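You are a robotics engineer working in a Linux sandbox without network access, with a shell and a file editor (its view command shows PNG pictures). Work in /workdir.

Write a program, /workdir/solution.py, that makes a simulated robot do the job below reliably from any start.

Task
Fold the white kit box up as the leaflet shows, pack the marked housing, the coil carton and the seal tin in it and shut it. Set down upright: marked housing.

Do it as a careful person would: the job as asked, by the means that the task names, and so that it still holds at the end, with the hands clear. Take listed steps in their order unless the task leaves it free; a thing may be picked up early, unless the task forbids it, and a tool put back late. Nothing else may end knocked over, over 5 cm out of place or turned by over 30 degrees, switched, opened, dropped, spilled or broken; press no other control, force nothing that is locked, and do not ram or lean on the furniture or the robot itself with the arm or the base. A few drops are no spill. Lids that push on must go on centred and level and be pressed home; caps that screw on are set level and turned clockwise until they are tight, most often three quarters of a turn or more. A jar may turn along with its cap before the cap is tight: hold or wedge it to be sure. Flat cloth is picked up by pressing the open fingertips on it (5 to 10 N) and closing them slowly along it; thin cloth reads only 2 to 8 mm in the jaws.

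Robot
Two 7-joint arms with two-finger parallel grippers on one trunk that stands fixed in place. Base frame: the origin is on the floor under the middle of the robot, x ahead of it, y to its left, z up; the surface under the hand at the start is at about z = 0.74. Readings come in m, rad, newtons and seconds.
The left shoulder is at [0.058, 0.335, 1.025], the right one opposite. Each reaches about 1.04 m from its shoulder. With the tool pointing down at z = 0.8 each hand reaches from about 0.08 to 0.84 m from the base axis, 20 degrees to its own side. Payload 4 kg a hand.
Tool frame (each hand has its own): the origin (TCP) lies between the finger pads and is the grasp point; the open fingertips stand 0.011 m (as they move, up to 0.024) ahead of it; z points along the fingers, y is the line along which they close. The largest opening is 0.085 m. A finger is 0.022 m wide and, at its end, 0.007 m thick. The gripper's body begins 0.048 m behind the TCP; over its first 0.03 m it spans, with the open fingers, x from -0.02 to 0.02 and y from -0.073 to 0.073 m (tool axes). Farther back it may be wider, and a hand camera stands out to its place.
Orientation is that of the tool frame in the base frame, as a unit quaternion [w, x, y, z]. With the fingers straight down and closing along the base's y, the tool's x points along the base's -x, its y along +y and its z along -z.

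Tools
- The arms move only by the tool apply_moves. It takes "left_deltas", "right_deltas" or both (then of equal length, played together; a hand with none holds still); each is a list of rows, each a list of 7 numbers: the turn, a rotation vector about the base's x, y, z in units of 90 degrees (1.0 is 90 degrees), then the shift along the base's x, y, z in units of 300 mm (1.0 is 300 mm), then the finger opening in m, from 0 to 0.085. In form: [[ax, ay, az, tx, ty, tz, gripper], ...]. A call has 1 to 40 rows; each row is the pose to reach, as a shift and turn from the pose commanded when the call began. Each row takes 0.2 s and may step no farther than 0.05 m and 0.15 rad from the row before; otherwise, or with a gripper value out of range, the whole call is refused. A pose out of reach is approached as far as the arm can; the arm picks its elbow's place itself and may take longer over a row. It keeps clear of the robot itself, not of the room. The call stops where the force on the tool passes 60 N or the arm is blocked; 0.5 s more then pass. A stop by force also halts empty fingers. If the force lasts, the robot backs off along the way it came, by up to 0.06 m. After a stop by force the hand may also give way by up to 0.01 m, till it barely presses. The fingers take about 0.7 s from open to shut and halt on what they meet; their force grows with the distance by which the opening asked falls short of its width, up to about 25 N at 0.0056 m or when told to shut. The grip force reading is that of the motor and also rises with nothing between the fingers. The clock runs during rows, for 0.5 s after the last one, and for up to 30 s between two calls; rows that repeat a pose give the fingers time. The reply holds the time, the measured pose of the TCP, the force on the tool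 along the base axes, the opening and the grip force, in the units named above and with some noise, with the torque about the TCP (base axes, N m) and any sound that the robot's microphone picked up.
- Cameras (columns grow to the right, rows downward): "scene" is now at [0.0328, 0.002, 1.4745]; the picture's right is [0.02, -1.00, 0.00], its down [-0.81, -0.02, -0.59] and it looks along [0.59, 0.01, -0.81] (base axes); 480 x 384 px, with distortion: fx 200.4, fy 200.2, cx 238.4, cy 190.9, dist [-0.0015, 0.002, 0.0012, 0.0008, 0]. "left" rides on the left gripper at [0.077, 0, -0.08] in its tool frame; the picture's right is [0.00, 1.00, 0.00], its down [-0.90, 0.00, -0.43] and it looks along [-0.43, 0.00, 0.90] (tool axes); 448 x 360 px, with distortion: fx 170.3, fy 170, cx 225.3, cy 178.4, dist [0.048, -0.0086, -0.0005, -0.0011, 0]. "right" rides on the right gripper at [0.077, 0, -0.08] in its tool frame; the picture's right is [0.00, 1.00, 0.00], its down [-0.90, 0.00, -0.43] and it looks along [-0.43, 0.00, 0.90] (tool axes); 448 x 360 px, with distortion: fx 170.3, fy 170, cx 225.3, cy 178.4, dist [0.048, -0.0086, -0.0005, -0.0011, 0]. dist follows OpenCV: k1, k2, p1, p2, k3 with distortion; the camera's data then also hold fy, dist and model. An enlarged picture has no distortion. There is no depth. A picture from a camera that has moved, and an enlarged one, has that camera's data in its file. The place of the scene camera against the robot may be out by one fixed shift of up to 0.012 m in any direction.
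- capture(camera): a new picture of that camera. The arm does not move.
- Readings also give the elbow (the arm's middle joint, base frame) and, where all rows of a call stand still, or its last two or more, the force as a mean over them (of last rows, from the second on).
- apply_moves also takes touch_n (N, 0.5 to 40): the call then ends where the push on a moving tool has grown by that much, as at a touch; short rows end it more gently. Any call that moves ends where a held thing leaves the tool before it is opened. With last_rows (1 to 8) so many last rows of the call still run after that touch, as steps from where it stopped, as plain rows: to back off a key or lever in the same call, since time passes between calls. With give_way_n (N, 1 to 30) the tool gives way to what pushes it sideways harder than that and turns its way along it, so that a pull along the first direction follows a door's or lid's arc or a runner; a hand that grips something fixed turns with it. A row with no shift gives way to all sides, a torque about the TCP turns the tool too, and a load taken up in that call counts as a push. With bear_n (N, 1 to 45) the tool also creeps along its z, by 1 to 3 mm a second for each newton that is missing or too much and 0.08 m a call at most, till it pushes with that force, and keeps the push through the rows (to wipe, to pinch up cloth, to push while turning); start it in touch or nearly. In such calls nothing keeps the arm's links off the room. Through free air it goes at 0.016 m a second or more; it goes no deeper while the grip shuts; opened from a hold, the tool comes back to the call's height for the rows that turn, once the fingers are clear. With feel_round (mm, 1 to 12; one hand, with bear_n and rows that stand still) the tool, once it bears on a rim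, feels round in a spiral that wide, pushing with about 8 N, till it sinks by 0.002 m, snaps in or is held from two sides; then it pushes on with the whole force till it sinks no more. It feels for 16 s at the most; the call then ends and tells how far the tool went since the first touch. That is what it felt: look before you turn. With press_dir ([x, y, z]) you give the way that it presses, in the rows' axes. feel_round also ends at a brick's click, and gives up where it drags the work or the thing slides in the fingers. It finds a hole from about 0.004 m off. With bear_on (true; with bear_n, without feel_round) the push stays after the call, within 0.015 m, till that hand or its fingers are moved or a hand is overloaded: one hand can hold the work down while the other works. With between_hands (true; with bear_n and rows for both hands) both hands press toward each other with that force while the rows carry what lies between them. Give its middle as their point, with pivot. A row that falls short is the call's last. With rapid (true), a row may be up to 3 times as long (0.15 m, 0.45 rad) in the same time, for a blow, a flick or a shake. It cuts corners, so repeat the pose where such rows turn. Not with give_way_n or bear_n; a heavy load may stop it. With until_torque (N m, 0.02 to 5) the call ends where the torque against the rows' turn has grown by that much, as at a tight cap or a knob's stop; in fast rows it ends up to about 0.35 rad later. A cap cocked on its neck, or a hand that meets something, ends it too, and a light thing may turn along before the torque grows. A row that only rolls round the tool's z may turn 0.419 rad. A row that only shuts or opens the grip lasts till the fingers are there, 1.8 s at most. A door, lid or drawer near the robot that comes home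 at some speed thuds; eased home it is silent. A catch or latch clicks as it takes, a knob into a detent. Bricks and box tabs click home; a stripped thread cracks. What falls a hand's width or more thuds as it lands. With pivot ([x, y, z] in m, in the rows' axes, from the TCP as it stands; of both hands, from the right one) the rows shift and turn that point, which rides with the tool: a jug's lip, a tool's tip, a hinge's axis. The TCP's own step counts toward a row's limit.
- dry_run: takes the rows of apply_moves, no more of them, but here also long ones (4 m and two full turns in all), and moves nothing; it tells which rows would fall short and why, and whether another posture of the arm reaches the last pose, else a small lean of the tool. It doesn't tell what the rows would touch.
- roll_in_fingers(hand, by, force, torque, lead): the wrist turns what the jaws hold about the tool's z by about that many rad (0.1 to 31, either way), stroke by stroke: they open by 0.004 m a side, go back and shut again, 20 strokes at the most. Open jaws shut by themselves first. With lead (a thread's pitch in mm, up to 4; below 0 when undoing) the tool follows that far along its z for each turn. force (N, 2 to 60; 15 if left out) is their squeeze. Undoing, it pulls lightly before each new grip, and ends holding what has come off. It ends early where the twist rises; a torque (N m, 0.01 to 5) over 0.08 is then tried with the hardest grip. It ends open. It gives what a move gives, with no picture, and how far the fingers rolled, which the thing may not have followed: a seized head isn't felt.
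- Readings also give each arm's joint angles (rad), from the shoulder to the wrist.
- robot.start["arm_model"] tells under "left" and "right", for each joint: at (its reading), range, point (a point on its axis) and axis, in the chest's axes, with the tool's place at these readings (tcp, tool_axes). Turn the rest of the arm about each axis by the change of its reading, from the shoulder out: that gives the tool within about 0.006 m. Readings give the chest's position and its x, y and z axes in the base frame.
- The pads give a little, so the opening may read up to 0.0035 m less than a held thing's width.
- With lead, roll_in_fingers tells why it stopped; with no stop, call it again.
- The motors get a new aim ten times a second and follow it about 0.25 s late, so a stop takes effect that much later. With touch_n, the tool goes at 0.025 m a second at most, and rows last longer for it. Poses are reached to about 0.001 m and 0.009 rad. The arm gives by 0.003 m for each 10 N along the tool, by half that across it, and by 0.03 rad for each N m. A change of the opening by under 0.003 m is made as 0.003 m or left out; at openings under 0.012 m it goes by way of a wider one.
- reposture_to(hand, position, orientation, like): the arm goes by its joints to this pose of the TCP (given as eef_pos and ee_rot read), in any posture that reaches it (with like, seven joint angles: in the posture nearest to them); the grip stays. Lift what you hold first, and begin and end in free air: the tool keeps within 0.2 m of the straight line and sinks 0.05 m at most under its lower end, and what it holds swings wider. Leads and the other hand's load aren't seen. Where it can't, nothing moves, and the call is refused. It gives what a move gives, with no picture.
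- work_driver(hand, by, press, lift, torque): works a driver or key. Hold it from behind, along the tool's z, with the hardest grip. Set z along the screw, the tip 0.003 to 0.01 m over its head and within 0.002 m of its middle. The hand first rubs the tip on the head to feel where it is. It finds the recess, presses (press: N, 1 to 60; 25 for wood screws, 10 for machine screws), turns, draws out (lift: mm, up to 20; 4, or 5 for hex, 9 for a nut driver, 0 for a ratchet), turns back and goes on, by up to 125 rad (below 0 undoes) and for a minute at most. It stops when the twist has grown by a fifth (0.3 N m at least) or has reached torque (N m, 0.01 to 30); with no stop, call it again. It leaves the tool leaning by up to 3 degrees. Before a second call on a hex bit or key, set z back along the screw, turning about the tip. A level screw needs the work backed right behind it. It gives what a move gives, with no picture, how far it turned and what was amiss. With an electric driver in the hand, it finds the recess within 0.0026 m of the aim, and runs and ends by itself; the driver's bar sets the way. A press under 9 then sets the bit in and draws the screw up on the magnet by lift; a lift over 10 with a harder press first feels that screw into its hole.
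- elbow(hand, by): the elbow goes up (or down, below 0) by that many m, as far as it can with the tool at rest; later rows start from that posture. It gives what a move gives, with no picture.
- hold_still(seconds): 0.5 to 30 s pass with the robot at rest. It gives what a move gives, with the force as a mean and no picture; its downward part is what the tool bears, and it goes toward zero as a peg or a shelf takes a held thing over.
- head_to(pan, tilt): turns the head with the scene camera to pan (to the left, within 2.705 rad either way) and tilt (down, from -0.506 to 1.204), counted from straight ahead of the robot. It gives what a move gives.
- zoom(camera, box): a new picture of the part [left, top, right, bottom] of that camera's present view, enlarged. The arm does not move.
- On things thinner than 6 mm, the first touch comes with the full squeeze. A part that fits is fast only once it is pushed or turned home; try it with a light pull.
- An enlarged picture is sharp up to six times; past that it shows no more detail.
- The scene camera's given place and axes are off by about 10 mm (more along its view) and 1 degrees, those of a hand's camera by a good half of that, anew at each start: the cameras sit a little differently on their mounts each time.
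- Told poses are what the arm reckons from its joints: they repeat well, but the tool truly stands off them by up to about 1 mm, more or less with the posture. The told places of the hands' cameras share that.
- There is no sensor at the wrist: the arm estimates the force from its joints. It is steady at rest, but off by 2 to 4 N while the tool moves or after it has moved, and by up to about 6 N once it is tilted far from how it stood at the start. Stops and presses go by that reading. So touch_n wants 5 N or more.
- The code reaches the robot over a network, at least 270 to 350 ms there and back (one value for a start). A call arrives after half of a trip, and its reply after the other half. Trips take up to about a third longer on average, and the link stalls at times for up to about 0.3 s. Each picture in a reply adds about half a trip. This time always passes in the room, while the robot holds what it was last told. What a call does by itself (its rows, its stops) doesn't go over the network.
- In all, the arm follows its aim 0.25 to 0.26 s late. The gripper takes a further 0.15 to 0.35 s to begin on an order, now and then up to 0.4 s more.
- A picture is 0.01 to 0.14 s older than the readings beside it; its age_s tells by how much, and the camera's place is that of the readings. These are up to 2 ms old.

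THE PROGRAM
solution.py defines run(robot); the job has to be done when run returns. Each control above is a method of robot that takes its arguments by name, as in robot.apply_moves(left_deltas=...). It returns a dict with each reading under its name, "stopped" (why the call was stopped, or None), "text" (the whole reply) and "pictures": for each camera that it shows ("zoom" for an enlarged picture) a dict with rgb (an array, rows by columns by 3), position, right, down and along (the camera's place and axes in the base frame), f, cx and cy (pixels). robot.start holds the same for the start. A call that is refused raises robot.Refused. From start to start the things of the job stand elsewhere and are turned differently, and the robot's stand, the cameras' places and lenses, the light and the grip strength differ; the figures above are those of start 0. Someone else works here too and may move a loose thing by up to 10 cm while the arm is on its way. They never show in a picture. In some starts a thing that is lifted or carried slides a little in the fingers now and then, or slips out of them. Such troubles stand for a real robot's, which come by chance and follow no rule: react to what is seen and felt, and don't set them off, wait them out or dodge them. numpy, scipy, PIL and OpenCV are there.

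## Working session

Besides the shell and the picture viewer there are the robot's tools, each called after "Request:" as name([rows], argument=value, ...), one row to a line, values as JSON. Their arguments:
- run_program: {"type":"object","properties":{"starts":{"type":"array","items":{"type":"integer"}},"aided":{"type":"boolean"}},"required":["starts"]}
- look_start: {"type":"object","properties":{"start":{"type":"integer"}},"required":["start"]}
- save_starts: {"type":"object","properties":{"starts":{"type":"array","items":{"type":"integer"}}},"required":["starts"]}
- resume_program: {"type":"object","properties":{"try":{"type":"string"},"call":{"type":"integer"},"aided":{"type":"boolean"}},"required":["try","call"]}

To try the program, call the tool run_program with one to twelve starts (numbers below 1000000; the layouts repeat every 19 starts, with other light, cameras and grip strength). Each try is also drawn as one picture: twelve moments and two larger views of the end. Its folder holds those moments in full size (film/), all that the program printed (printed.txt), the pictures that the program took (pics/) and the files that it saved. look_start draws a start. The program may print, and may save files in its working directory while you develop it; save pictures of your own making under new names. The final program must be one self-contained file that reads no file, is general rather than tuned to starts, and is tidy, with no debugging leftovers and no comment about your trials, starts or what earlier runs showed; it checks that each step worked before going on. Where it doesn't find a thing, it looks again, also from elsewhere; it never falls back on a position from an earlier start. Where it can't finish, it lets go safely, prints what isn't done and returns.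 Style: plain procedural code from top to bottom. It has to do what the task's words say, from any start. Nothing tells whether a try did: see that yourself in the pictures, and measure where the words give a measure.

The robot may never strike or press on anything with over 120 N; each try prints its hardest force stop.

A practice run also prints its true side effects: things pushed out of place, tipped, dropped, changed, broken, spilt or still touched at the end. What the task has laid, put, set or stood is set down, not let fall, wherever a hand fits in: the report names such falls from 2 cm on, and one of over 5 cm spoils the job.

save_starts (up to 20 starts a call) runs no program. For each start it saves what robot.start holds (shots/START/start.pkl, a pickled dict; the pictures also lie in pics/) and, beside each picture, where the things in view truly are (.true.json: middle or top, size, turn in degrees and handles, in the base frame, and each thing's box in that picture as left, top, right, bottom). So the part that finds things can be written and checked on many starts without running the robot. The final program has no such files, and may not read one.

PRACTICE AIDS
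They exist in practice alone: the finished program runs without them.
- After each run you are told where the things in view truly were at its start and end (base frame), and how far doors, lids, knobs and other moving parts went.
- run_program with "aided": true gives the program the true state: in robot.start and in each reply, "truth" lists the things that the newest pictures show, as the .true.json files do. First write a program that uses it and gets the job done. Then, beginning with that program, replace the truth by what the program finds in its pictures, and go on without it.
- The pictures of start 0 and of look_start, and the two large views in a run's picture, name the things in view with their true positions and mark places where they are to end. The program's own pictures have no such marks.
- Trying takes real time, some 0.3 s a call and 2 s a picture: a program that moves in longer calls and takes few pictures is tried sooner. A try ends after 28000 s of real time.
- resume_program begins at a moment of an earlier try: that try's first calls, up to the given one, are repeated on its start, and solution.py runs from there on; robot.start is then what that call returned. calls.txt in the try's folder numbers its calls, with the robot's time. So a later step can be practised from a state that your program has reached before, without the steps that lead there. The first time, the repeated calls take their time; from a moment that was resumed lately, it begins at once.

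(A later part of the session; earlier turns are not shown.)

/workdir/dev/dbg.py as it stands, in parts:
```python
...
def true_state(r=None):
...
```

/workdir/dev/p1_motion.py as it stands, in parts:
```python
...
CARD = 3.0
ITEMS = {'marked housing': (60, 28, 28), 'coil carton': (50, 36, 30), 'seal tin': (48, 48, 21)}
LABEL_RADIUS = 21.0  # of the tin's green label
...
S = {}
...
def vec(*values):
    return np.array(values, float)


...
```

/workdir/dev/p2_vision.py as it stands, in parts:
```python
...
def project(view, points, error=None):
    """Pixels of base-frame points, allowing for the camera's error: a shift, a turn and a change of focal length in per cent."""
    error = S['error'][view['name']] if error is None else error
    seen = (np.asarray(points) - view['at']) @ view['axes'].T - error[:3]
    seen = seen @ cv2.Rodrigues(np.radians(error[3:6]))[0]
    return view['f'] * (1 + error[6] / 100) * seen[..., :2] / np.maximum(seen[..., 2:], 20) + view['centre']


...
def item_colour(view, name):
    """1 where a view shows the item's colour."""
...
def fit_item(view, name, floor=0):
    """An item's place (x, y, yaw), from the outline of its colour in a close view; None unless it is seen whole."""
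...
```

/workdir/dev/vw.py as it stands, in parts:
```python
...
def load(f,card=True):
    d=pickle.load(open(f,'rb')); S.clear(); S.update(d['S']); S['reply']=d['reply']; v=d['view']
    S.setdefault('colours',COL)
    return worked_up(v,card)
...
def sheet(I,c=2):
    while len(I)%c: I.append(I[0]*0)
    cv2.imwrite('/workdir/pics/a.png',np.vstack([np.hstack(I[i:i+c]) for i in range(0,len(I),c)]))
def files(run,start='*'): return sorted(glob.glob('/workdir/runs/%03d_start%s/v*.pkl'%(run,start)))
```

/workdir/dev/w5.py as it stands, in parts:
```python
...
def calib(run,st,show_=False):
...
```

```bash
cd /workdir; cat dev/p6_lid.py dev/p9_run.py dev/dbg.py dev/mk.py dev/w8.py dev/vw.py dev/last.sh
```

```text
# ---------------------------------------------------------------- shutting the lid

def lid(back, top, flap):
    return {'back wall': back, 'lid': top, 'flap': flap}


def on_lid(back, top, along):
    """A point (y, z) of the lid's outer face, so far from its crease, for the angles of the back wall and the lid."""
    return vec(61.5, 1.5) + 43.1 * vec(*cs(back)) + along * vec(*cs(back + top)) + 1.5 * vec(*cs(back + top - 90))


def leading_finger(point, lean=50, gap=0):
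    return pose((0, *point), down(0, lean, 90), gap, (0, -gap / 2 - 7, 0))


def raise_lid():
    """With the right hand holding the front wall down, the left lifts the lid by its end, gets under it and stands it up."""
    finger, length = outer_finger(0, 61.5, 1, 60), 157.8

    def arc(angle):
        return finger(length * cs(angle)[0] - 7 - angle / 5, 4.5 + length * cs(angle)[1], 33)

    # The right wrist winds the long way round, to where its camera is out of the lid's way.
    move(right=[raised('right', 110)] + [pose((0, -170, 110), down(yaw)) for yaw in (-90, -180, -270)])
    look()
    press('right', 0, -61, down(90, 22, -90), 26, 47)
    if fold('back wall') < 20:
        move(left=[raised('left', 90), finger(length + 35, 90, 33), finger(length + 35, 20, 33)])
        move(step=20, left=[finger(length + 22, 6, 33)] + [finger(length + 5, 4.5, 33)] * 2)
        move(step=4, left=[arc(0)] * 2); state('lid push')
        move(step=8, left=[arc(angle) for angle in (2, 4, 7, 10, 14, 18, 23)]); state('lid arc')
        wait(2)
        move(step=20, left=[finger(length + 5, 55, 33), finger(length + 40, 50, 33), finger(length + 60, 110, 45)]); state('lid rel')
    move(left=[raised('left', 110)] + [leading_finger(point) for point in ((288, 110), (288, 60), (258, 16))])
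    move(step=12, left=leading_finger((209.5, 15))); state('lid under')
    move(step=12, left=[leading_finger(on_lid(back, 25, 104) - (0, 9 * (back < 50))) for back in (5, 10, 20, 30, 45, 60, 75, 92)])
    state('lid up')
    wait(3)
    S['folds'].update({name: 90 for name in PANELS if name[0] == 'ear'})
    look(lid(91, 27, fold('flap')), lid(5, 0, fold('flap')))
    if fold('back wall') < 70:
        raise Snag('the lid does not come up')


def shut_lid():
    """The left hand spans the back wall and the lid and lowers the lid, while the right tucks its flap in."""
    def lowered(top, lean=None):
        y, z = on_lid(91, top - 1, 72)
        return pose((0, y, z), down(0, lean or np.degrees(np.arccos((64.5 - y) / 80)), 90), 80, (0, -40, 0))

    def tucking(y, z, lean=10):
        return pose((0, y, z), down(90, lean, -90), 0, (-11, 0, 0))

    raise_lid()
    move(step=12, left=leading_finger(on_lid(92, 28, 72), 45))
    move(left=[leading_finger(on_lid(92, 28, 72), 45, gap) for gap in (14, 26, 38, 50, 60, 70, 80, 80)]); state('opened')
    move(step=8, left=[lowered(36, 50), lowered(45, 48), lowered(52, 44)]); state('lid 52')
    move(step=10, right=[tucking(-50, 62, 22)] * 2)
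    move(step=20, right=tucking(-85, 64, 12))
    move(step=6, left=[lowered(58, 40), lowered(65)]); state('lid low')
    move(step=4, right=[tucking(y, z) for y, z in ((-72, 62), (-64, 55), (-56, 51), (-46, 50))]); state('flap in')
    move(step=4, left=[lowered(72), lowered(79)]); state('flap down')
    move(step=15, right=[tucking(-60, 52), tucking(-100, 70)]); state('flap left')
    for top in (85, 90, 94):
        move(step=4, left=lowered(top)); state('home %d' % top)
        if bearing('left') > 20:
            break
    wait(5)
    move(step=4, left=[shifted('left', (0, 3, 4)), shifted('left', (0, 6, 12))])
    move(step=20, left=shifted('left', (0, 30, 70)))
    park()
    look(lid(90, 90, 88), lid(88, 80, 95), lid(80, 68, 70), lid(56, 48, 58)); state('shut')
    if abs(fold('back wall') + fold('lid') - 180) > 6:
        raise Snag('the lid does not stay shut')


# ---------------------------------------------------------------- the job

def begin(robot):
    S.clear()
    S.update(robot=robot, reply=robot.start, heard='', table=740.0, folds={}, colours={},
             error={name: np.zeros(7) for name in ('scene', *HANDS)})
    for hand in HANDS:
        S[hand] = measured(hand)

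# ======================================================== practice wrapper
import pickle, time, traceback
np.set_printoptions(precision=1, suppress=True, linewidth=200)
LOG = []; D = {'n': 0, 'truth': {}, 'saves': {}}
def log(*a):
    LOG.append(' '.join(str(x) for x in a)); open('log.txt', 'w').write('\n'.join(LOG) + '\n')
NAMES = {'left side': ('side', -1), 'right side': ('side', 1), 'left front ear': ('ear', -1, -1), 'right front ear': ('ear', 1, -1), 'left back ear': ('ear', -1, 1), 'right back ear': ('ear', 1, 1), 'front wall': 'front wall', 'wall top': 'wall top', 'inner wall': 'inner wall', 'back wall': 'back wall', 'lid': 'lid', 'lid flap': 'flap', 'left lid wing': ('wing', -1), 'right lid wing': ('wing', 1)}
SHORT = dict(zip(NAMES.values(), 'Ls Rs LFe RFe LBe RBe F T I B Lid Fl Lw Rw'.split()))
PIV = {'left side': (-81.5, 0), 'right side': (81.5, 0), 'front wall': (0, -61.5), 'back wall': (0, 61.5)}
def true_state(r=None):
    T = {t['name']: t for t in (r or S['reply']).get('truth', [])}
    folds = {NAMES[n[14:]]: t['now'] for n, t in T.items() if n[14:] in NAMES}
    if 'white kit box' not in T: return None, folds, T
    b = T['white kit box']; A = [(0, 0)]; B = [b['centre'][:2]]
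    for n, p in PIV.items():
        if 'white kit box ' + n in T: A.append(p); B.append(T['white kit box ' + n]['pivot'][:2])
    A = np.array(A, float); B = 1000 * np.array(B); yaw = b['yaw']
    if len(A) > 2:
        a = (A - A.mean(0)) @ [1, 1j]; c = (B - B.mean(0)) @ [1, 1j]
        yaw += wrap(np.degrees(np.angle((c * a.conj()).sum())) - yaw) * 0.5
    xy = B.mean(0) - about_z(yaw).apply([*A.mean(0), 0])[:2]
    return vec(*xy, yaw), folds, T
def ftxt(f): return ' '.join('%s=%.0f' % (SHORT[k], f[k]) for k in SHORT if k in f and abs(f[k]) > 0.6)
def state(tag=''):
    p, f, T = true_state(); r = S['reply']
    if 'place' not in S: return
    h = ' '.join('%s %s F%s g%.0f' % (k[0].upper(), ','.join('%.0f' % v for v in to_box(tips(k))), ','.join('%.0f' % v for v in about_z(-S['place'][2]).apply(r[k + '_wrist_force'])), measured(k)[2]) for k in HANDS)
    log('  %s t%.0f' % (tag, r['t']), ftxt(f), '' if p is None else 'off %.1f,%.1f,%.1f' % (*to_box([*p[:2], 0])[:2], wrap(p[2] - S['place'][2])), '|', h)
class Spy:
    def __init__(s, robot): s.r = robot; s.start = robot.start; s.Refused = robot.Refused; D['calls'] = 0
    def __getattr__(s, k):
        def call(**kw):
            r = getattr(s.r, k)(**kw); D['calls'] += 1
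            if k == 'zoom' and 'truth' in r: S['reply']['truth'] = r['truth']
            if r.get('stopped') and 'as was asked' not in r['stopped']: log('   STOP', r['stopped'][:70])
            for key in r:
                if 'out of reach' in key or key == 'heard': log('   KEY', key, str(r[key])[:150])
            return r
        return call
_take = take
def take(name, frame, *a):
    v = _take(name, frame, *a); D['n'] += 1
    keep = {k: v[k] for k in ('name', 'rgb', 'at', 'f', 'axes', 'centre')}
    rep = {k: x for k, x in S['reply'].items() if k not in ('pictures', 'text')}
    pickle.dump({'view': keep, 'reply': rep, 'S': {k: x for k, x in S.items() if k not in ('robot', 'reply', 'head')}}, open('v%03d.pkl' % D['n'], 'wb'))
    return v
def checkpoint(tag):
    D['saves'][tag] = (S['reply']['t'], pickle.dumps({k: ({**x, 'rgb': np.zeros(x['rgb'].shape[:2] + (0,))} if k == 'head' else x) for k, x in S.items() if k not in ('robot', 'reply')}))
    pickle.dump(D['saves'], open('saves.pkl', 'wb'))

_agreement = agreement
def agreement(*a):
    D['q'] = _agreement(*a); return D['q']
_look = look
def look(*a):
    b = S['place']
    try: _look(*a)
    finally:
        p, f, T = true_state()
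        log('  look v%d moved %.1f q%.2f s%.2f' % (D['n'], np.linalg.norm(S['place'][:2] - b[:2]), *D['q']), '' if p is None else 'err %.1f,%.1f,%.1f' % (*to_box([*p[:2], 0])[:2], wrap(p[2] - S['place'][2])), *['%s=%.0f(%s)' % (SHORT[n], S['folds'][n], '%.0f' % f[n] if n in f else '?') for n in (a[0] if a else ())])
def steps(*fs):
    for f in fs:
        checkpoint(f.__name__); log(f.__name__); f()
def item_views():
    v = table_view()
    for n in ITEMS:
        at = spot(v, n); log(n, at)
        for z, yaw in ((110, -10), (60, -90)):
            move(right=base_pose((*at, S['table'] + z), down(yaw), 85), roughly=True); take('right', (56, 0, 392, 270))
        head_view([(*at, 750)])
    park()
#!/usr/bin/env python3
"""mk.py 'code of run' [run-number checkpoint]: builds solution.py for an experiment"""
import sys, glob, pickle
src = ''.join(open(f).read() for f in sorted(glob.glob('/workdir/dev/p[0-9]*.py')))
open('/workdir/dev/core.py', 'w').write(src)
if len(sys.argv) == 1:
    open('/workdir/solution.py', 'w').write(src); sys.exit()
src += open('/workdir/dev/dbg.py').read()
open('/workdir/dev/full.py', 'w').write(src)
res = ''
if len(sys.argv) > 2:
    d = glob.glob('/workdir/runs/%03d_start%s' % (int(sys.argv[2].split(':')[0]), (sys.argv[2] + ':*').split(':')[1]))[0]
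    t, blob = pickle.load(open(d + '/saves.pkl', 'rb'))[sys.argv[3]]
    calls = [l.split()[0] for l in open(d + '/calls.txt') if l.split()[0].isdigit() and abs(float(l.split()[1]) - t) < 0.11]
    res = 'S.update(pickle.loads(%r))' % blob
    print(d, t, 'call', calls)
src += '''
def run(robot):
    begin(Spy(robot)); %s
    try:
%s
    except Exception as e: log('ERR', traceback.format_exc()[-600:])
    log('end t%%.0f cpu %%.0f' %% (S['reply']['t'], time.process_time()))
''' % (res, '\n'.join('        ' + l for l in sys.argv[1].split('\n')))
open('/workdir/solution.py', 'w').write(src)
import sys; sys.path.insert(0,'/workdir/dev')
from vw import *
from w5 import calib
for r,s in ((42,15),(43,14)): calib(r,s)
for st in (9,8,0):
    E=calib(43,st); print({k:np.round(np.r_[c[0],c[1]]) for k,c in COL.items()})
    f=files(43,st); N=[pickle.load(open(x,'rb'))['view']['name'] for x in f]
    i=N.index('right')+6
    for k,n in enumerate(ITEMS):
        for j in range(2):
            v=load(f[i+3*k+j],False); S['error']=E; p=fit_item(v,n); t=true_state()[2].get(n)
            print(st,n[-6:],j,None if p is None else vec(*(p[:2]-1000*vec(*t['centre'][:2])),(p[2]-t['yaw']+90)%180-90),'res mean %.1f abs %.1f max %.1f'%(D['fit'].mean(),np.abs(D['fit']).mean(),np.abs(D['fit']).max()), np.median(v['rgb'].reshape(-1,3),0))
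import sys,time,glob; sys.path.insert(0,'/workdir/dev')
from full import *
COL={}
def load(f,card=True):
    d=pickle.load(open(f,'rb')); S.clear(); S.update(d['S']); S['reply']=d['reply']; v=d['view']
    S.setdefault('colours',COL)
    return worked_up(v,card)
def show(v,place=None,folds=None):
    a=(255*np.clip(v['image'][...,::-1]*0.85,0,1)).astype('uint8')
    b=np.dstack([v['white'],v['white'],drawn(v,place,folds or {}) if place is not None else v['white']]); b=(255*b*(0.4+0.6*v['clear'][...,None])).astype('uint8')
    e=cv2.Canny((v['clear']*255).astype('uint8'),50,100)>0; a[e]=(0,255,0)
    return cv2.resize(np.hstack([a,b]),(960,384))
def sheet(I,c=2):
    while len(I)%c: I.append(I[0]*0)
    cv2.imwrite('/workdir/pics/a.png',np.vstack([np.hstack(I[i:i+c]) for i in range(0,len(I),c)]))
def files(run,start='*'): return sorted(glob.glob('/workdir/runs/%03d_start%s/v*.pkl'%(run,start)))
#!/bin/bash
# last.sh [sed]: logs of the newest run
cd /workdir; n=$(ls -d runs/* | sort | tail -1 | cut -c6-8)
for d in runs/${n}_*; do echo "== $d"; cat $d/log.txt 2>/dev/null | sed -E "$1"; grep -v '^$' $d/printed.txt | tail -5 | cut -c1-300; done
```

```bash
cd /workdir; cat dev/w5.py; ls runs | tail -12; cat runs/043_start8/log.txt | cut -c1-220 | head -150; ls shots
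```

```text
import sys; sys.path.insert(0,'/workdir/dev')
from vw import *
def calib(run,st,show_=False):
    f=files(run,st); V=[]
    names=[pickle.load(open(x,'rb'))['view']['name'] for x in f]
    i=names.index('right')
    V=[load(x) for x in f[i-3:i+5]]
    p,fo,T=true_state()
    names=['left','right','scene']
    def errors(values): return dict(zip(names, values[3:].reshape(-1, 7)))
    def misfit(values, blur): return np.concatenate([(0.25 if view['name']=='right' else 1)*mismatch(view, values[:3], {}, blur, errors(values)[view['name']]) for view in V])
    values = adjust(misfit, np.r_[S['place'], np.zeros(21)], [0.7, 0.7, 0.4] + [0.7, 0.7, 1.5, 0.1, 0.1, 0.2, 0.4] * 3,
                    [100, 100, 10] + [6, 6, 8, 0.6, 0.6, 0.6, 1] * 2 + [12, 12, 25, 1.2, 1.2, 1.2, 2], (20, 8, 3, 1.5))
    S['error'].update(errors(values))
    print(run,st,'err',values[:3]-p,'q',' '.join('%.2f'%agreement(v,values[:3],{})[0] for v in V), values[3:10],values[10:17],values[17:])
    if show_: sheet([show(v,values[:3]) for v in V])
    return dict(S['error'])
if __name__=='__main__':
    for r,s in ((43,9),(43,8),(43,0),(42,15),(42,14)): calib(r,s)
    calib(43,14,True)
040_start8
040_start9
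041_start14
041_start15
041_start9
042_start14
042_start15
042_start9
043_start0
043_start14
043_start8
043_start9
get_ready
lay_out
plan [ 375.5  167.1 -184.5] [367.9 274.8 175.5 380.  140.    0. ] 740.0
plan [374.  227.6 154.4] [385.6 270.1 154.4 380.  140.    0. ] 740.0857977466364
plan [396.9 242.1 131. ] [401.7 257.8 131.  380.  140.    0. ] 740.1858753841695
plan [428.6 238.3 108. ] [411.6 240.4 108.  380.  140.    0. ] 739.9858948566126
plan [409.7 205.4  78.5] [405.  200.   78.5 380.  140.    0. ] 739.7858948663214
plan [382.8 172.1  50.6] [387.6 163.2  50.6 380.  140.    0. ] 739.8858365902774
plan [356.4 148.9  18.4] [364.7 147.5  18.4 380.  140.    0. ] 739.9858171672532
plan [376.1 141.2   2.3] [381.  145.    2.3 380.  140.    0. ] 739.885817173273
item_views
marked housing [ 295.9 -180.1]
coil carton [ 514.9 -119. ]
seal tin [ 444.9 -140.6]
raise_sides
  look v31 moved 0.4 q0.96 s0.81 err -0.6,1.5,-0.3
  press f0 -2 k 2.1 t215 LFe=1 LBe=1 off -0.6,1.5,-0.3 | L 35,309,251 F1,-1,2 g85 R 0,-42,5 F-8,-6,28 g0
  push t224 LFe=1 LBe=1 off 1.4,2.1,-0.8 | L -133,27,1 F-21,-1,17 g0 R 2,-41,5 F1,-5,22 g0
  arc t227 Ls=6 LFe=1 LBe=1 off 7.0,2.0,-3.4 | L -112,25,27 F2,-1,0 g0 R 4,-41,5 F4,-5,23 g0
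  look v32 moved 7.3 q0.97 s0.22 err -0.4,2.0,-0.4 Ls=7(6)
  over t233 Ls=133 off 4.2,2.7,-2.4 | L -69,25,24 F-3,-2,3 g0 R 1,-40,5 F-1,-4,24 g0
  look v33 moved 5.6 q0.93 s0.81 err -1.3,1.7,-0.5 Ls=79(79)
  push t254 Ls=79 off -3.3,2.2,0.5 | L 132,27,1 F16,2,1 g0 R -4,-41,5 F-9,-2,27 g0
  arc t256 Ls=79 Rs=44 off -3.9,2.2,1.0 | L 120,27,31 F13,2,6 g0 R -5,-41,5 F-9,-2,27 g0
  look v34 moved 2.5 q0.94 s0.75 err -1.4,1.7,-0.4 Rs=14(18)
  over t263 Ls=79 Rs=135 RFe=-1 RBe=-1 off -2.0,1.9,-0.2 | L 70,25,25 F7,-1,3 g0 R -3,-41,5 F-2,-2,25 g0
  look v35 moved 0.9 q0.94 s0.81 err -1.4,1.4,-0.3 Rs=81(80)
turn_back_ears_in
  ear over t282 Ls=79 Rs=78 RFe=-1 RBe=156 off -1.4,1.6,-0.3 | L 54,32,10 F1,-1,1 g0 R -3,-41,5 F-2,-1,24 g0
  look v36 moved 0.3 q0.92 s0.81 err -1.6,1.6,-0.3 RBe=90(89)
  ear over t298 Ls=77 Rs=77 RFe=-1 LBe=154 RBe=89 off -1.6,1.6,-0.3 | L -56,32,10 F2,-1,1 g0 R -3,-41,5 F-3,-1,24 g0
  look v37 moved 0.2 q0.75 s0.80 err -1.4,1.9,-0.4 LBe=88(88)
turn_front_ears_in
  look v38 moved 2.2 q0.63 s0.79 err -1.7,1.5,-0.2
  press f0 0 k 2.9 t316 Ls=76 Rs=77 RFe=-1 LBe=88 RBe=89 off -1.7,1.5,-0.2 | L 1,44,5 F-1,3,29 g0 R 2,-229,100 F-1,-2,-1 g0
  ear over t322 Ls=76 Rs=77 RFe=154 LBe=88 RBe=89 off -1.7,1.3,-0.2 | L 1,43,5 F-1,3,29 g0 R 54,-32,11 F-3,-1,-0 g0
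  look v39 moved 0.3 q0.69 s0.80 err -1.3,1.3,-0.2 RFe=91(89)
  ear over t338 Ls=77 Rs=76 LFe=152 RFe=89 LBe=88 RBe=89 off -0.9,1.3,-0.2 | L 2,43,5 F-1,2,29 g0 R -55,-32,10 F-0,-0,2 g0
  look v40 moved 0.2 q0.81 s0.80 err -0.7,1.5,-0.6 LFe=88(88)
raise_front
  front push t352 Ls=76 Rs=76 LFe=88 RFe=89 LBe=88 RBe=89 off -0.5,1.3,-0.6 | L 2,43,5 F-1,11,30 g0 R 1,-119,8 F-5,-12,5 g63
  front curl t356 Ls=76 Rs=76 LFe=88 RFe=89 LBe=88 RBe=89 F=1 T=18 I=78 off -0.5,1.3,-0.6 | L 2,43,5 F-1,11,30 g0 R 1,-78,51 F-2,-3,1 g61
  look v41 moved 0.9 q0.77 s0.74 err -1.4,1.2,-0.8 F=-4(1) T=9(8) I=40(37)
  front up t366 Ls=76 Rs=76 LFe=88 RFe=89 LBe=88 RBe=89 F=83 T=12 I=45 off -1.4,1.2,-0.8 | L 2,43,5 F1,1,28 g0 R 0,-37,70 F-1,-1,3 g62
  look v42 moved 0.2 q0.67 s0.79 err -1.6,1.4,-0.8 F=44(45) T=21(8) I=20(38)
roll_over
  roll t378 Ls=76 Rs=76 LFe=89 RFe=89 LBe=88 RBe=89 F=88 T=10 I=44 off -1.6,1.4,-0.8 | L 2,43,5 F1,1,28 g0 R -0,-76,42 F-1,-1,-0 g61
  narrow t381 Ls=76 Rs=76 LFe=88 RFe=89 LBe=88 RBe=89 F=76 T=14 I=60 off -1.6,1.4,-0.8 | L 2,43,5 F1,1,28 g0 R -44,-68,49 F-0,-1,1 g43
  upright t383 Ls=76 Rs=76 LFe=95 RFe=95 LBe=88 RBe=89 F=92 T=14 I=55 off -1.6,1.4,-0.8 | L 2,43,5 F2,1,28 g0 R -45,-48,49 F-2,-1,-0 g42
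  down 33 t385 Ls=77 Rs=77 LFe=93 RFe=93 LBe=88 RBe=89 F=91 T=14 I=76 off -1.6,1.4,-0.8 | L 2,43,5 F2,1,28 g0 R -45,-45,44 F-4,-2,5 g40
  down 29 t387 Ls=78 Rs=78 LFe=92 RFe=92 LBe=88 RBe=89 F=91 T=12 I=89 off -1.6,1.4,-0.8 | L 2,43,5 F2,1,28 g0 R -45,-43,42 F-4,-1,14 g38
  down 24 t389 Ls=80 Rs=80 LFe=91 RFe=91 LBe=88 RBe=89 F=91 T=15 I=101 off -1.6,1.4,-0.8 | L 2,43,5 F2,1,28 g0 R -44,-45,38 F-8,-2,21 g33
  down 17 t391 Ls=82 Rs=82 LFe=91 RFe=91 LBe=88 RBe=89 F=91 T=20 I=109 off -1.4,1.4,-0.8 | L 2,43,5 F2,1,28 g0 R -45,-47,32 F-7,-1,25 g27
  down 12 t393 Ls=84 Rs=84 LFe=90 RFe=90 LBe=88 RBe=89 F=89 T=30 I=115 off -1.4,1.4,-0.8 | L 2,43,5 F2,1,28 g0 R -44,-50,27 F-5,-1,23 g23
  down 9 t395 Ls=87 Rs=87 LFe=90 RFe=90 LBe=88 RBe=89 F=91 T=52 I=122 off -1.4,1.4,-0.8 | L 2,43,5 F2,1,28 g0 R -44,-56,17 F-2,1,12 g11
  pinch t397 Ls=87 Rs=87 LFe=90 RFe=90 LBe=88 RBe=89 F=91 T=59 I=121 off -1.4,1.4,-0.8 | L 2,43,5 F2,1,28 g0 R -44,-56,15 F-2,-1,11 g9
  drag t400 Ls=88 Rs=88 LFe=90 RFe=90 LBe=88 RBe=89 F=91 T=60 I=119 off -1.4,1.6,-0.8 | L 2,43,5 F2,1,28 g0 R -44,-57,11 F-5,-6,34 g9
  top 44 t404 Ls=88 Rs=88 LFe=90 RFe=90 LBe=88 RBe=89 F=90 T=71 I=109 off -1.2,2.0,-0.8 | L 52,-59,50 F-1,-2,14 g0 R -43,-56,9 F-4,-6,30 g9
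   KEY heard click, click
  top 38 t405 Ls=89 Rs=89 LFe=90 RFe=90 LBe=88 RBe=89 F=90 T=82 I=99 off -1.0,2.0,-0.8 | L 52,-59,48 F-2,1,24 g0 R -43,-56,7 F-4,-5,29 g9
  top 32 t407 Ls=89 Rs=89 LFe=90 RFe=90 LBe=88 RBe=89 F=90 T=87 I=94 off -0.8,2.0,-0.8 | L 52,-59,48 F-4,3,38 g0 R -43,-56,6 F-3,-5,25 g10
  open t411 Ls=89 Rs=89 LFe=90 RFe=90 LBe=88 RBe=89 F=90 T=92 I=89 off -0.5,0.8,-0.2 | L 52,-59,47 F-2,-1,35 g0 R -45,-58,75 F-2,-0,-2 g30
  look v43 moved 1.5 q0.78 s1.00 err -1.8,1.2,-0.7 F=91(89) T=79(92) I=94(87)
raise_wings
  look v44 moved 2.7 q0.81 s0.69 err -1.6,0.7,-0.7
  press f0 0 k 1.3 t425 Ls=90 Rs=90 LBe=88 RBe=89 T=92 I=87 off -1.6,0.7,-0.7 | L 1,296,111 F2,-1,0 g0 R -0,126,5 F-7,-10,33 g0
  push t432 Ls=90 Rs=90 LBe=88 RBe=89 T=92 I=87 off -1.7,2.0,-0.8 | L -121,183,2 F-14,2,7 g0 R 1,127,5 F1,-8,30 g0
  arc t434 Ls=90 Rs=90 LBe=88 RBe=89 T=92 I=87 Lw=40 off -1.6,2.5,-1.6 | L -111,184,24 F-13,2,8 g0 R 3,127,5 F2,-7,28 g0
  look v45 moved 2.5 q0.79 s0.52 err -2.1,0.0,-0.7 Lw=17(16)
  over t440 Ls=90 Rs=90 LBe=88 RBe=89 T=92 I=87 Lw=163 off -1.5,1.0,-1.0 | L -65,182,10 F-0,-1,4 g0 R 1,126,5 F-4,-5,27 g0
  look v46 moved 0.5 q0.80 s0.71 err -1.8,0.6,-0.3 Lw=98(97)
  push t459 Ls=90 Rs=90 LBe=88 RBe=89 T=92 I=87 Lw=97 Rw=1 off -1.5,1.6,0.0 | L 121,184,2 F17,1,1 g0 R -1,126,5 F-10,-4,30 g0
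  arc t462 Ls=90 Rs=90 LBe=88 RBe=89 T=92 I=87 Lw=97 Rw=55 off -1.5,1.6,0.0 | L 107,183,26 F8,0,4 g0 R -1,126,5 F-9,-3,30 g0
  look v47 moved 1.2 q0.81 s0.67 err -2.1,0.6,-0.6 Rw=18(27)
  over t468 Ls=90 Rs=90 LBe=88 RBe=89 T=92 I=87 Lw=97 Rw=164 off -2.1,0.6,-0.6 | L 65,182,10 F2,-1,4 g0 R -0,125,5 F-4,-3,28 g0
  look v48 moved 0.2 q0.81 s0.70 err -2.0,0.6,-0.7 Rw=100(98)
raise_flap
  look v49 moved 1.4 q0.79 s0.56 err -2.0,0.8,-0.6
  press f0 -1 k 1.5 t486 Ls=90 Rs=90 LBe=88 RBe=89 T=92 I=87 Lw=97 Rw=98 off -2.0,0.8,-0.6 | L 1,300,110 F1,-2,-1 g0 R -23,162,5 F-9,-9,25 g0
  push t493 Ls=90 Rs=90 LBe=88 RBe=89 T=92 I=87 Lw=97 Rw=98 off -1.8,1.8,-0.6 | L 20,240,4 F1,18,4 g27 R -22,164,5 F-6,-17,27 g0
  arc t495 Ls=89 Rs=90 LBe=88 RBe=89 T=92 I=87 Fl=48 Lw=97 Rw=98 off -1.8,1.8,-0.6 | L 20,228,30 F2,14,9 g26 R -22,164,5 F-6,-16,26 g0
  look v50 moved 1.7 q0.77 s0.51 err -2.1,0.1,-0.5 Fl=11(21)
  over t502 Ls=89 Rs=89 LBe=88 RBe=89 T=92 I=88 Fl=99 Lw=97 Rw=98 off -2.1,0.1,-0.5 | L 20,203,31 F0,3,2 g24 R -23,163,5 F-5,-3,22 g0
  look v51 moved 0.2 q0.80 s0.56 err -1.9,0.3,-0.5 Fl=61(56)
shut_lid
  look v52 moved 2.8 q0.73 s1.00 err -1.8,0.2,-0.5
  look v53 moved 0.3 q0.74 s0.92 err -1.7,0.4,-0.6
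  press f0 -0 k 2.1 t530 Ls=89 Rs=89 LFe=90 RFe=90 LBe=88 RBe=89 F=91 T=92 I=88 Fl=56 off -1.7,0.4,-0.6 | L 0,303,110 F3,-1,-1 g24 R 0,-60,46 F-7,-5,22 g0
  lid push t537 Ls=89 Rs=89 LFe=90 RFe=90 F=91 T=92 I=88 Fl=74 Lw=97 Rw=98 off -1.2,0.4,-0.5 | L 1,194,22 F1,11,0 g62 R 1,-60,46 F-6,-5,22 g0
  lid arc t540 Ls=89 Rs=89 LFe=90 RFe=90 F=91 T=92 I=88 Lid=30 Fl=73 Lw=97 Rw=98 off -1.2,0.2,-0.5 | L 1,174,84 F2,7,4 g61 R 1,-60,46 F-6,-5,22 g0
  lid rel t546 Ls=89 Rs=89 LFe=90 RFe=90 LBe=88 RBe=89 F=91 T=91 I=88 Fl=56 off -1.1,0.2,-0.6 | L -1,258,132 F2,-1,2 g60 R 1,-60,46 F-5,-5,22 g0
  lid under t550 Ls=89 Rs=89 LFe=90 RFe=90 F=91 T=91 I=88 Lid=14 Fl=56 Lw=97 Rw=98 off -0.7,0.4,-0.6 | L -0,213,10 F1,-1,-0 g0 R 1,-60,46 F-5,-5,22 g0
  lid up t556 Ls=89 Rs=89 LFe=90 RFe=90 F=91 T=91 I=88 Lid=29 Fl=56 Lw=97 Rw=98 off -0.5,0.7,-0.4 | L -0,19,133 F-1,0,1 g0 R 2,-60,46 F-4,-5,20 g0
  look v54 moved 1.6 q0.75 s0.83 err -1.6,0.5,-0.4 B=92(?) Lid=27(28) Fl=59(56)
  opened t565 LFe=90 RFe=90 LBe=90 RBe=90 F=91 T=91 I=88 B=91 Lid=31 Lw=97 Rw=98 off -1.7,0.4,-0.2 | L -1,58,75 F-0,-0,2 g80 R 1,-60,46 F-4,-4,21 g0
  lid 52 t567 LFe=90 RFe=90 LBe=90 RBe=90 F=91 T=91 I=88 B=91 Lid=52 Fl=56 Rw=98 off -1.7,0.4,-0.2 | L -1,34,63 F1,2,3 g80 R 1,-60,46 F-4,-4,19 g0
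  lid low t571 RFe=90 LBe=90 RBe=90 F=89 T=91 I=88 B=91 Lid=64 Fl=56 Lw=97 Rw=98 off -2.3,-3.9,-0.4 | L -0,30,56 F2,-1,2 g80 R -0,-96,62 F-2,0,-1 g0
  flap in t575 LFe=90 RFe=90 LBe=89 RBe=89 F=89 T=91 I=88 B=84 Lid=69 Fl=98 Rw=98 off -1.6,-2.9,-0.7 | L -0,30,59 F1,2,6 g82 R 0,-58,48 F-2,-4,1 g0
  flap down t576 LFe=90 RFe=90 LBe=89 RBe=89 F=89 T=91 I=88 B=86 Lid=80 Fl=107 Rw=97 off -2.0,-1.6,-0.7 | L -0,27,48 F0,1,6 g82 R -0,-58,48 F-2,-4,1 g0
   STOP stopped in row 3 (left hand): the held thing left the tool; the comman
  flap left t579 Rs=89 LBe=89 RBe=89 F=89 T=91 I=88 B=86 Lid=82 Fl=92 Lw=97 Rw=97 off -2.0,-9.2,-0.4 | L -0,28,45 F2,-1,3 g80 R -0,-111,68 F-3,0,-1 g0
  home 85 t580 Rs=89 LBe=89 RBe=89 F=89 T=91 I=88 B=87 Lid=88 Fl=90 Lw=96 Rw=97 off -2.0,-9.5,-0.4 | L -0,26,39 F2,-1,1 g80 R 0,-111,68 F-2,0,-2 g0
  home 90 t582 Rs=89 LBe=89 RBe=89 F=89 T=91 I=88 B=87 Lid=93 Fl=87 Lw=96 Rw=97 off -1.3,-8.9,-0.5 | L 0,27,34 F1,-1,2 g80 R 0,-111,68 F-2,1,-2 g0
  home 94 t583 Rs=90 LBe=90 RBe=90 F=89 T=91 I=88 B=88 Lid=96 Fl=84 Lw=96 Rw=97 off -1.3,-8.9,-0.5 | L 0,26,29 F1,-1,5 g80 R 0,-111,68 F-2,0,-2 g0
  look v55 moved 7.7 q0.66 s1.00 err -2.3,0.2,-0.2 B=90(87) Lid=91(96) Fl=100(?)
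  shut t600 Rs=90 LBe=89 RBe=89 B=87 Lid=96 Lw=96 Rw=97 off -2.3,0.2,-0.2 | L 2,312,250 F2,-1,1 g85 R 24,-518,251 F-1,-0,-1 g85
end t600 cpu 26
0
1
10
11
12
13
14
15
16
17
18
2
3
4
5
6
7
8
9
```

View /workdir/start0/pics/000_scene.png

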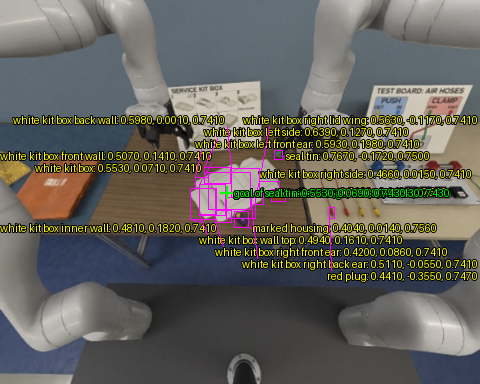

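```bash
cd /workdir; python3 dev/mk.py "pass"; cat > dev/w9.py <<'E'
import sys; sys.path.insert(0,'/workdir/dev')
from vw import *
from w5 import calib
I=[]
for r,s in ((42,15),(43,14)): calib(r,s)
for st in (9,8,0):
    E=calib(43,st)
    f=files(43,st); N=[pickle.load(open(x,'rb'))['view']['name'] for x in f]
    i=N.index('right')+6
    n='marked housing'
    for j in range(2):
        v=load(f[i+j],False); S['error']=E
        t=true_state()[2].get(n)
        if t is None: continue
        a=(255*np.clip(v['image'][...,::-1]*1.1,0,1)).astype('uint8'); c=project(v,1000*vec(*t['centre'])).astype(int)
        a=cv2.copyMakeBorder(a,80,80,80,80,cv2.BORDER_CONSTANT); I.append(cv2.resize(a[max(c[1],0):max(c[1],0)+160,c[0]:c[0]+160],(400,400),interpolation=cv2.INTER_CUBIC))
        for dims in ((60,28,28),(60,28,24),(60,28,20),(60,28,16),(56,26,22),(56,24,20)):
            ITEMS[n]=dims; p=fit_item(v,n)
            print(st,j,dims,None if p is None else vec(*(p[:2]-1000*vec(*t['centre'][:2])),(p[2]-t['yaw']+90)%180-90),'res mean %.1f abs %.1f max %.1f'%(D['fit'].mean(),np.abs(D['fit']).mean(),np.abs(D['fit']).max()))
sheet(I,3)
E
python3 dev/w9.py
```

```text
42 15 err [1.  0.9 0.1] q 0.96 0.94 0.96 0.85 0.84 0.81 0.79 0.96 [ 0.7  3.6 -2.  -0.2 -0.2 -0.4 -0.1] [-10.2   8.   -6.5   0.1   0.5  -0.1   2. ] [-6.6 -0.4  3.1 -0.3 -0.6 -0.7  2.3]
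43 14 err [-0.1  0.9  0.4] q 0.88 0.84 0.84 0.59 0.61 0.65 0.40 0.93 [ 3.6  0.3  0.   0.3 -0.1 -0.2 -0.2] [  0.5   2.8 -13.5   0.2   0.5  -0.6   1.8] [-4.8 -1.3 16.   0.1  0.2 -0.8 -0.1]
43 9 err [0.3 0.1 0.2] q 0.90 0.93 0.92 0.73 0.90 0.81 0.68 0.92 [ 2.2  2.2  5.5  0.1 -0.1 -0.1  0.6] [-0.6  1.2 -0.2 -0.1 -0.7 -0.1  0.6] [11.3 -1.6  1.7  0.3 -0.1  0.4  0.9]
9 0 (60, 28, 28) None res mean 2.3 abs 2.3 max 4.7
9 0 (60, 28, 24) [-0.2  0.9 -1. ] res mean 1.6 abs 1.6 max 2.8
9 0 (60, 28, 20) [ 0.4  0.7 -0.7] res mean 0.8 abs 0.9 max 1.7
9 0 (60, 28, 16) [ 1.6  0.7 -1.1] res mean -0.1 abs 0.5 max 1.7
9 0 (56, 26, 22) [-0.7  0.9 -0.1] res mean -0.4 abs 0.4 max 1.3
9 0 (56, 24, 20) [-0.6  1.   1.6] res mean -1.4 abs 1.4 max 2.8
9 1 (60, 28, 28) None res mean 2.4 abs 2.4 max 4.5
9 1 (60, 28, 24) [ 0.6 -1.6 -0.5] res mean 1.5 abs 1.5 max 2.6
9 1 (60, 28, 20) [ 1.  -2.5 -0.3] res mean 0.5 abs 0.6 max 1.2
9 1 (60, 28, 16) [ 1.5 -4.  -0.1] res mean -0.6 abs 0.7 max 1.9
9 1 (56, 26, 22) [ 1.  -1.4 -0.4] res mean -0.7 abs 0.7 max 2.3
9 1 (56, 24, 20) [ 1.3 -1.3 -0.5] res mean -1.7 abs 1.7 max 3.2
43 8 err [ 0.5 -0.4  0.5] q 0.91 0.88 0.87 0.76 0.78 0.79 0.64 0.96 [ 4.2  1.4 -6.6  0.3 -0.5 -0.2 -0.5] [-2.3  1.7  0.6 -0.3  0.7  0.2  1.5] [ 0.2 -2.4 31.8  0.5 -0.3 -1.1  2.1]
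8 0 (60, 28, 28) None res mean 2.4 abs 2.4 max 4.2
8 0 (60, 28, 24) [ 2.  -1.9  1.1] res mean 1.6 abs 1.7 max 2.7
8 0 (60, 28, 20) [ 2.8 -2.2  1.6] res mean 0.9 abs 0.9 max 1.6
8 0 (60, 28, 16) [ 3.8 -2.5  1.8] res mean 0.1 abs 0.5 max 1.2
8 0 (56, 26, 22) [ 1.9 -2.1  0.6] res mean -0.5 abs 0.6 max 2.5
8 0 (56, 24, 20) [ 2.1 -1.9 -1.1] res mean -1.4 abs 1.4 max 2.7
8 1 (60, 28, 28) None res mean 2.3 abs 2.4 max 4.6
8 1 (60, 28, 24) [ 1.1 -2.5 -1.1] res mean 1.5 abs 1.5 max 2.7
8 1 (60, 28, 20) [ 0.1 -3.  -0.4] res mean 0.6 abs 0.7 max 1.2
8 1 (60, 28, 16) [-1.  -3.7 -0.4] res mean -0.4 abs 0.5 max 1.7
8 1 (56, 26, 22) [ 0.4 -1.7  1. ] res mean -0.6 abs 0.6 max 1.8
8 1 (56, 24, 20) [-0.2 -1.5  2.4] res mean -1.6 abs 1.6 max 3.1
43 0 err [ 0.3 -0.1  0.5] q 0.85 0.83 0.86 0.79 0.87 0.87 0.66 0.92 [-4.7  1.3  3.2  0.3 -0.3 -0.6  0.4] [-0.5 -0.2  1.1  0.8  0.3 -0.5  0.9] [-2.3 -2.5 17.4 -0.8 -0.7  0.3 -0. ]
0 0 (60, 28, 28) None res mean 2.4 abs 2.4 max 4.8
0 0 (60, 28, 24) [ 0.4 -0.6  0.5] res mean 1.6 abs 1.6 max 3.0
0 0 (60, 28, 20) [ 1.2 -0.7  0.7] res mean 0.8 abs 0.8 max 1.8
0 0 (60, 28, 16) [ 2.3 -0.9  0.4] res mean -0.1 abs 0.4 max 1.1
0 0 (56, 26, 22) [ 0.2 -0.8  1.4] res mean -0.5 abs 0.5 max 1.7
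0 0 (56, 24, 20) [ 0.3 -0.8  1.7] res mean -1.5 abs 1.5 max 2.6
0 1 (60, 28, 28) None res mean 2.5 abs 2.5 max 5.8
0 1 (60, 28, 24) [-0.2 -1.   2.1] res mean 1.6 abs 1.6 max 3.7
0 1 (60, 28, 20) [ 0.1 -1.8  1.4] res mean 0.6 abs 0.7 max 1.8
0 1 (60, 28, 16) [ 0.4 -2.9  1.4] res mean -0.4 abs 0.4 max 1.6
0 1 (56, 26, 22) [ 0.2 -0.4  0.2] res mean -0.5 abs 0.5 max 1.6
0 1 (56, 24, 20) [ 0.5 -0.5 -2. ] res mean -1.5 abs 1.5 max 3.1
```

View /workdir/pics/a.png

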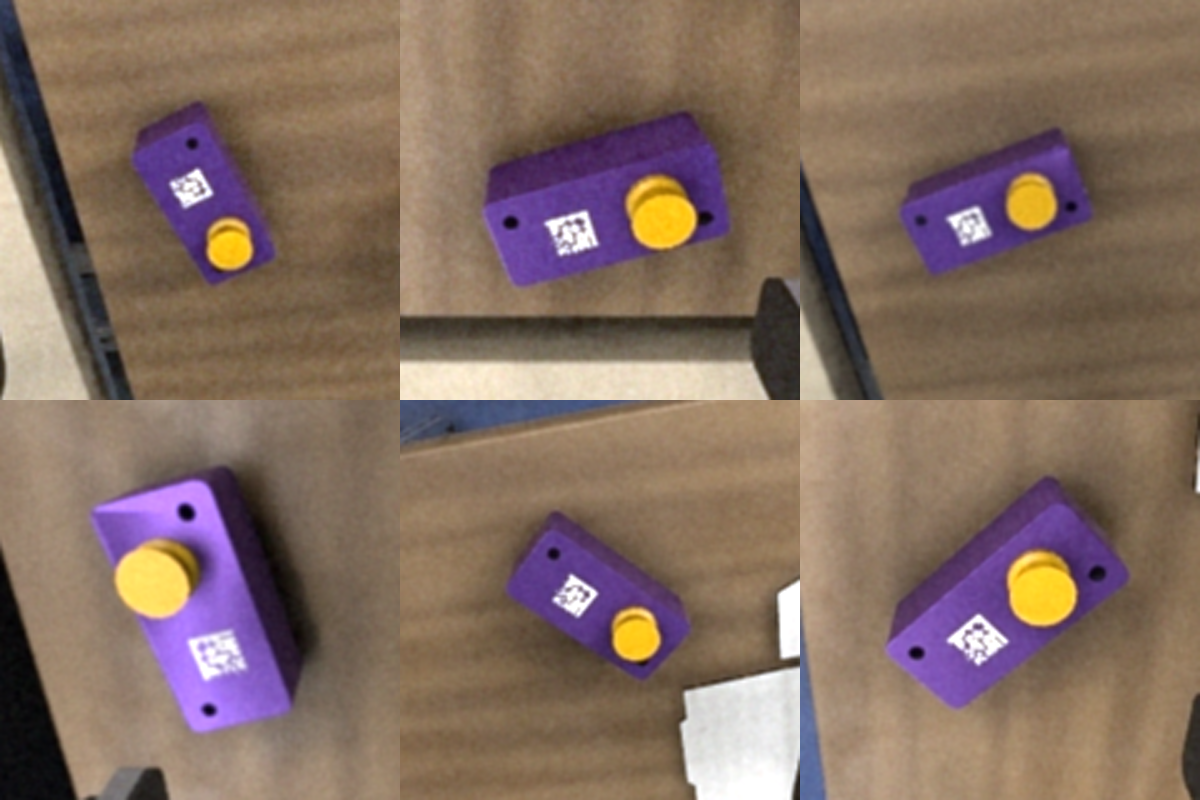

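```bash
cd /workdir; sed -i "s/'marked housing': (60, 28, 28)/'marked housing': (58, 27, 22)/" dev/p1_motion.py; python3 dev/mk.py "pass"; cat > dev/w9.py <<'E'
import sys; sys.path.insert(0,'/workdir/dev')
from vw import *
from w5 import calib
I=[]
for r,s in ((42,15),(43,14)): calib(r,s)
for st in (9,8,0):
    E=calib(43,st)
    f=files(43,st); N=[pickle.load(open(x,'rb'))['view']['name'] for x in f]
    i=N.index('right')+6
    for k,n in enumerate(ITEMS):
      for j in range(2):
        v=load(f[i+3*k+j],False); S['error']=E
        t=true_state()[2].get(n)
        if t is None: continue
        a=(255*np.clip(v['image'][...,::-1]*0.9,0,1)).astype('uint8'); c=project(v,1000*vec(*t['centre'])).astype(int)
        a[cv2.Canny((255*item_colour(v,n)).astype('uint8'),50,100)>0]=(0,0,255)
        a=cv2.copyMakeBorder(a,80,80,80,80,cv2.BORDER_CONSTANT)
        if k: I.append(cv2.resize(a[max(c[1],0):max(c[1],0)+160,c[0]:c[0]+160],(280,280),interpolation=cv2.INTER_CUBIC))
        p=fit_item(v,n)
        print(st,j,n,None if p is None else vec(*(p[:2]-1000*vec(*t['centre'][:2])),(p[2]-t['yaw']+90)%180-90),'res mean %.1f abs %.1f max %.1f'%(D['fit'].mean(),np.abs(D['fit']).mean(),np.abs(D['fit']).max()))
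sheet(I,4)
import json
for s in range(19):
    f=glob.glob('/workdir/shots/%d/pics/*scene*.true.json'%s)[0]; T=json.load(open(f)); T=T if isinstance(T,list) else T.get('things',T)
    P={t['name']:t for t in T}
    c=[1000*vec(*P[n]['centre'][:2]) if n in P else vec(np.nan,np.nan) for n in ITEMS]
    print(s,*[x.round() for x in c],'d',*['%.0f'%np.linalg.norm(c[a]-c[b]) for a,b in ((0,1),(0,2),(1,2))],'reach',*['%.0f'%np.linalg.norm(x-(58,-335)) for x in c])
E
python3 dev/w9.py | tail -40
```

```text
43 9 err [0.3 0.1 0.2] q 0.90 0.93 0.92 0.73 0.90 0.81 0.68 0.92 [ 2.2  2.2  5.5  0.1 -0.1 -0.1  0.6] [-0.6  1.2 -0.2 -0.1 -0.7 -0.1  0.6] [11.3 -1.6  1.7  0.3 -0.1  0.4  0.9]
9 0 marked housing [-0.4  0.9 -0.3] res mean 0.4 abs 0.5 max 1.1
9 1 marked housing [ 0.8 -1.6 -0.3] res mean 0.2 abs 0.4 max 1.1
9 0 coil carton [-0.2  0.3 -0.3] res mean 0.1 abs 0.4 max 1.0
9 1 coil carton [ 1.2 -1.7  0.2] res mean 0.5 abs 0.6 max 1.1
9 0 seal tin [-0.3  0.1 37.7] res mean -0.2 abs 0.2 max 0.4
9 1 seal tin [ 1.1 -2.1 -6.9] res mean -0.1 abs 0.1 max 0.2
43 8 err [ 0.5 -0.4  0.5] q 0.91 0.88 0.87 0.76 0.78 0.79 0.64 0.96 [ 4.2  1.4 -6.6  0.3 -0.5 -0.2 -0.5] [-2.3  1.7  0.6 -0.3  0.7  0.2  1.5] [ 0.2 -2.4 31.8  0.5 -0.3 -1.1  2.1]
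8 0 marked housing [ 2.1 -2.1  1.3] res mean 0.4 abs 0.6 max 1.6
8 1 marked housing [ 0.5 -2.1  0. ] res mean 0.2 abs 0.4 max 0.8
8 0 coil carton [ 1.8 -2.1  0.5] res mean 0.6 abs 0.7 max 1.5
8 1 coil carton [ 0.1 -1.5 -0. ] res mean 0.8 abs 0.8 max 1.5
8 0 seal tin [ 1.4 -1.4 73.3] res mean -0.1 abs 0.1 max 0.2
8 1 seal tin [ 0.9 -0.9 75.6] res mean 0.2 abs 0.2 max 0.8
43 0 err [ 0.3 -0.1  0.5] q 0.85 0.83 0.86 0.79 0.87 0.87 0.66 0.92 [-4.7  1.3  3.2  0.3 -0.3 -0.6  0.4] [-0.5 -0.2  1.1  0.8  0.3 -0.5  0.9] [-2.3 -2.5 17.4 -0.8 -0.7  0.3 -0. ]
0 0 marked housing [ 0.4 -0.7  1. ] res mean 0.3 abs 0.4 max 1.1
0 1 marked housing [ 0.1 -0.7  0.8] res mean 0.3 abs 0.4 max 1.3
0 0 coil carton [ 1.2 -1.6 -0.4] res mean 0.4 abs 0.5 max 0.9
0 1 coil carton [ 1.2 -0.8 -0.4] res mean 0.7 abs 0.8 max 1.3
0 0 seal tin [ -0.5  -0.4 -25.1] res mean -0.2 abs 0.3 max 0.4
0 1 seal tin [ 0.1 -0.5 65.2] res mean -0.0 abs 0.1 max 0.3
0 [404.  14.] [ 516. -140.] [ 767. -172.] d 190 408 253 reach 491 498 727
1 [577.  -8.] [ 602. -106.] [ 266. -133.] d 101 335 337 reach 613 590 290
2 [545.  -5.] [263.  18.] [ 271. -143.] d 283 307 161 reach 588 408 287
3 [ 450. -111.] [ 543. -172.] [335. -75.] d 111 121 230 reach 451 512 380
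4 [ 575. -140.] [ 451. -230.] [ 350. -223.] d 153 240 101 reach 553 407 313
5 [ 545. -213.] [ 663. -235.] [ 441. -263.] d 120 115 224 reach 502 613 390
6 [641. -87.] [563. -47.] [446. -70.] d 88 196 119 reach 634 581 470
7 [345. -37.] [253.  61.] [575. -82.] d 134 234 352 reach 414 441 576
8 [ 296. -182.] [ 518. -124.] [ 439. -143.] d 229 148 81 reach 283 506 427
9 [ 495. -148.] [524. -39.] [377.  44.] d 113 225 169 reach 475 552 495
10 [517. -22.] [625. -94.] [287. -56.] d 130 232 340 reach 556 616 361
11 [ 618. -145.] [ 535. -207.] [ 758. -102.] d 104 146 246 reach 591 494 738
12 [ 461. -198.] [ 374. -121.] [ 570. -194.] d 116 109 209 reach 426 382 531
13 [637. -66.] [ 490. -106.] [ 405. -111.] d 152 236 85 reach 638 489 413
14 [266. -67.] [ 356. -143.] [500. -79.] d 118 234 158 reach 339 354 511
15 [ 576. -134.] [ 414. -126.] [707. -68.] d 162 147 299 reach 556 413 702
16 [ 458. -136.] [ 315. -153.] [460. -35.] d 144 101 187 reach 447 315 502
17 [ 539. -159.] [ 449. -184.] [ 314. -163.] d 93 225 137 reach 512 419 308
18 [ 507. -115.] [ 270. -120.] [331.   0.] d 237 210 135 reach 500 302 432
```

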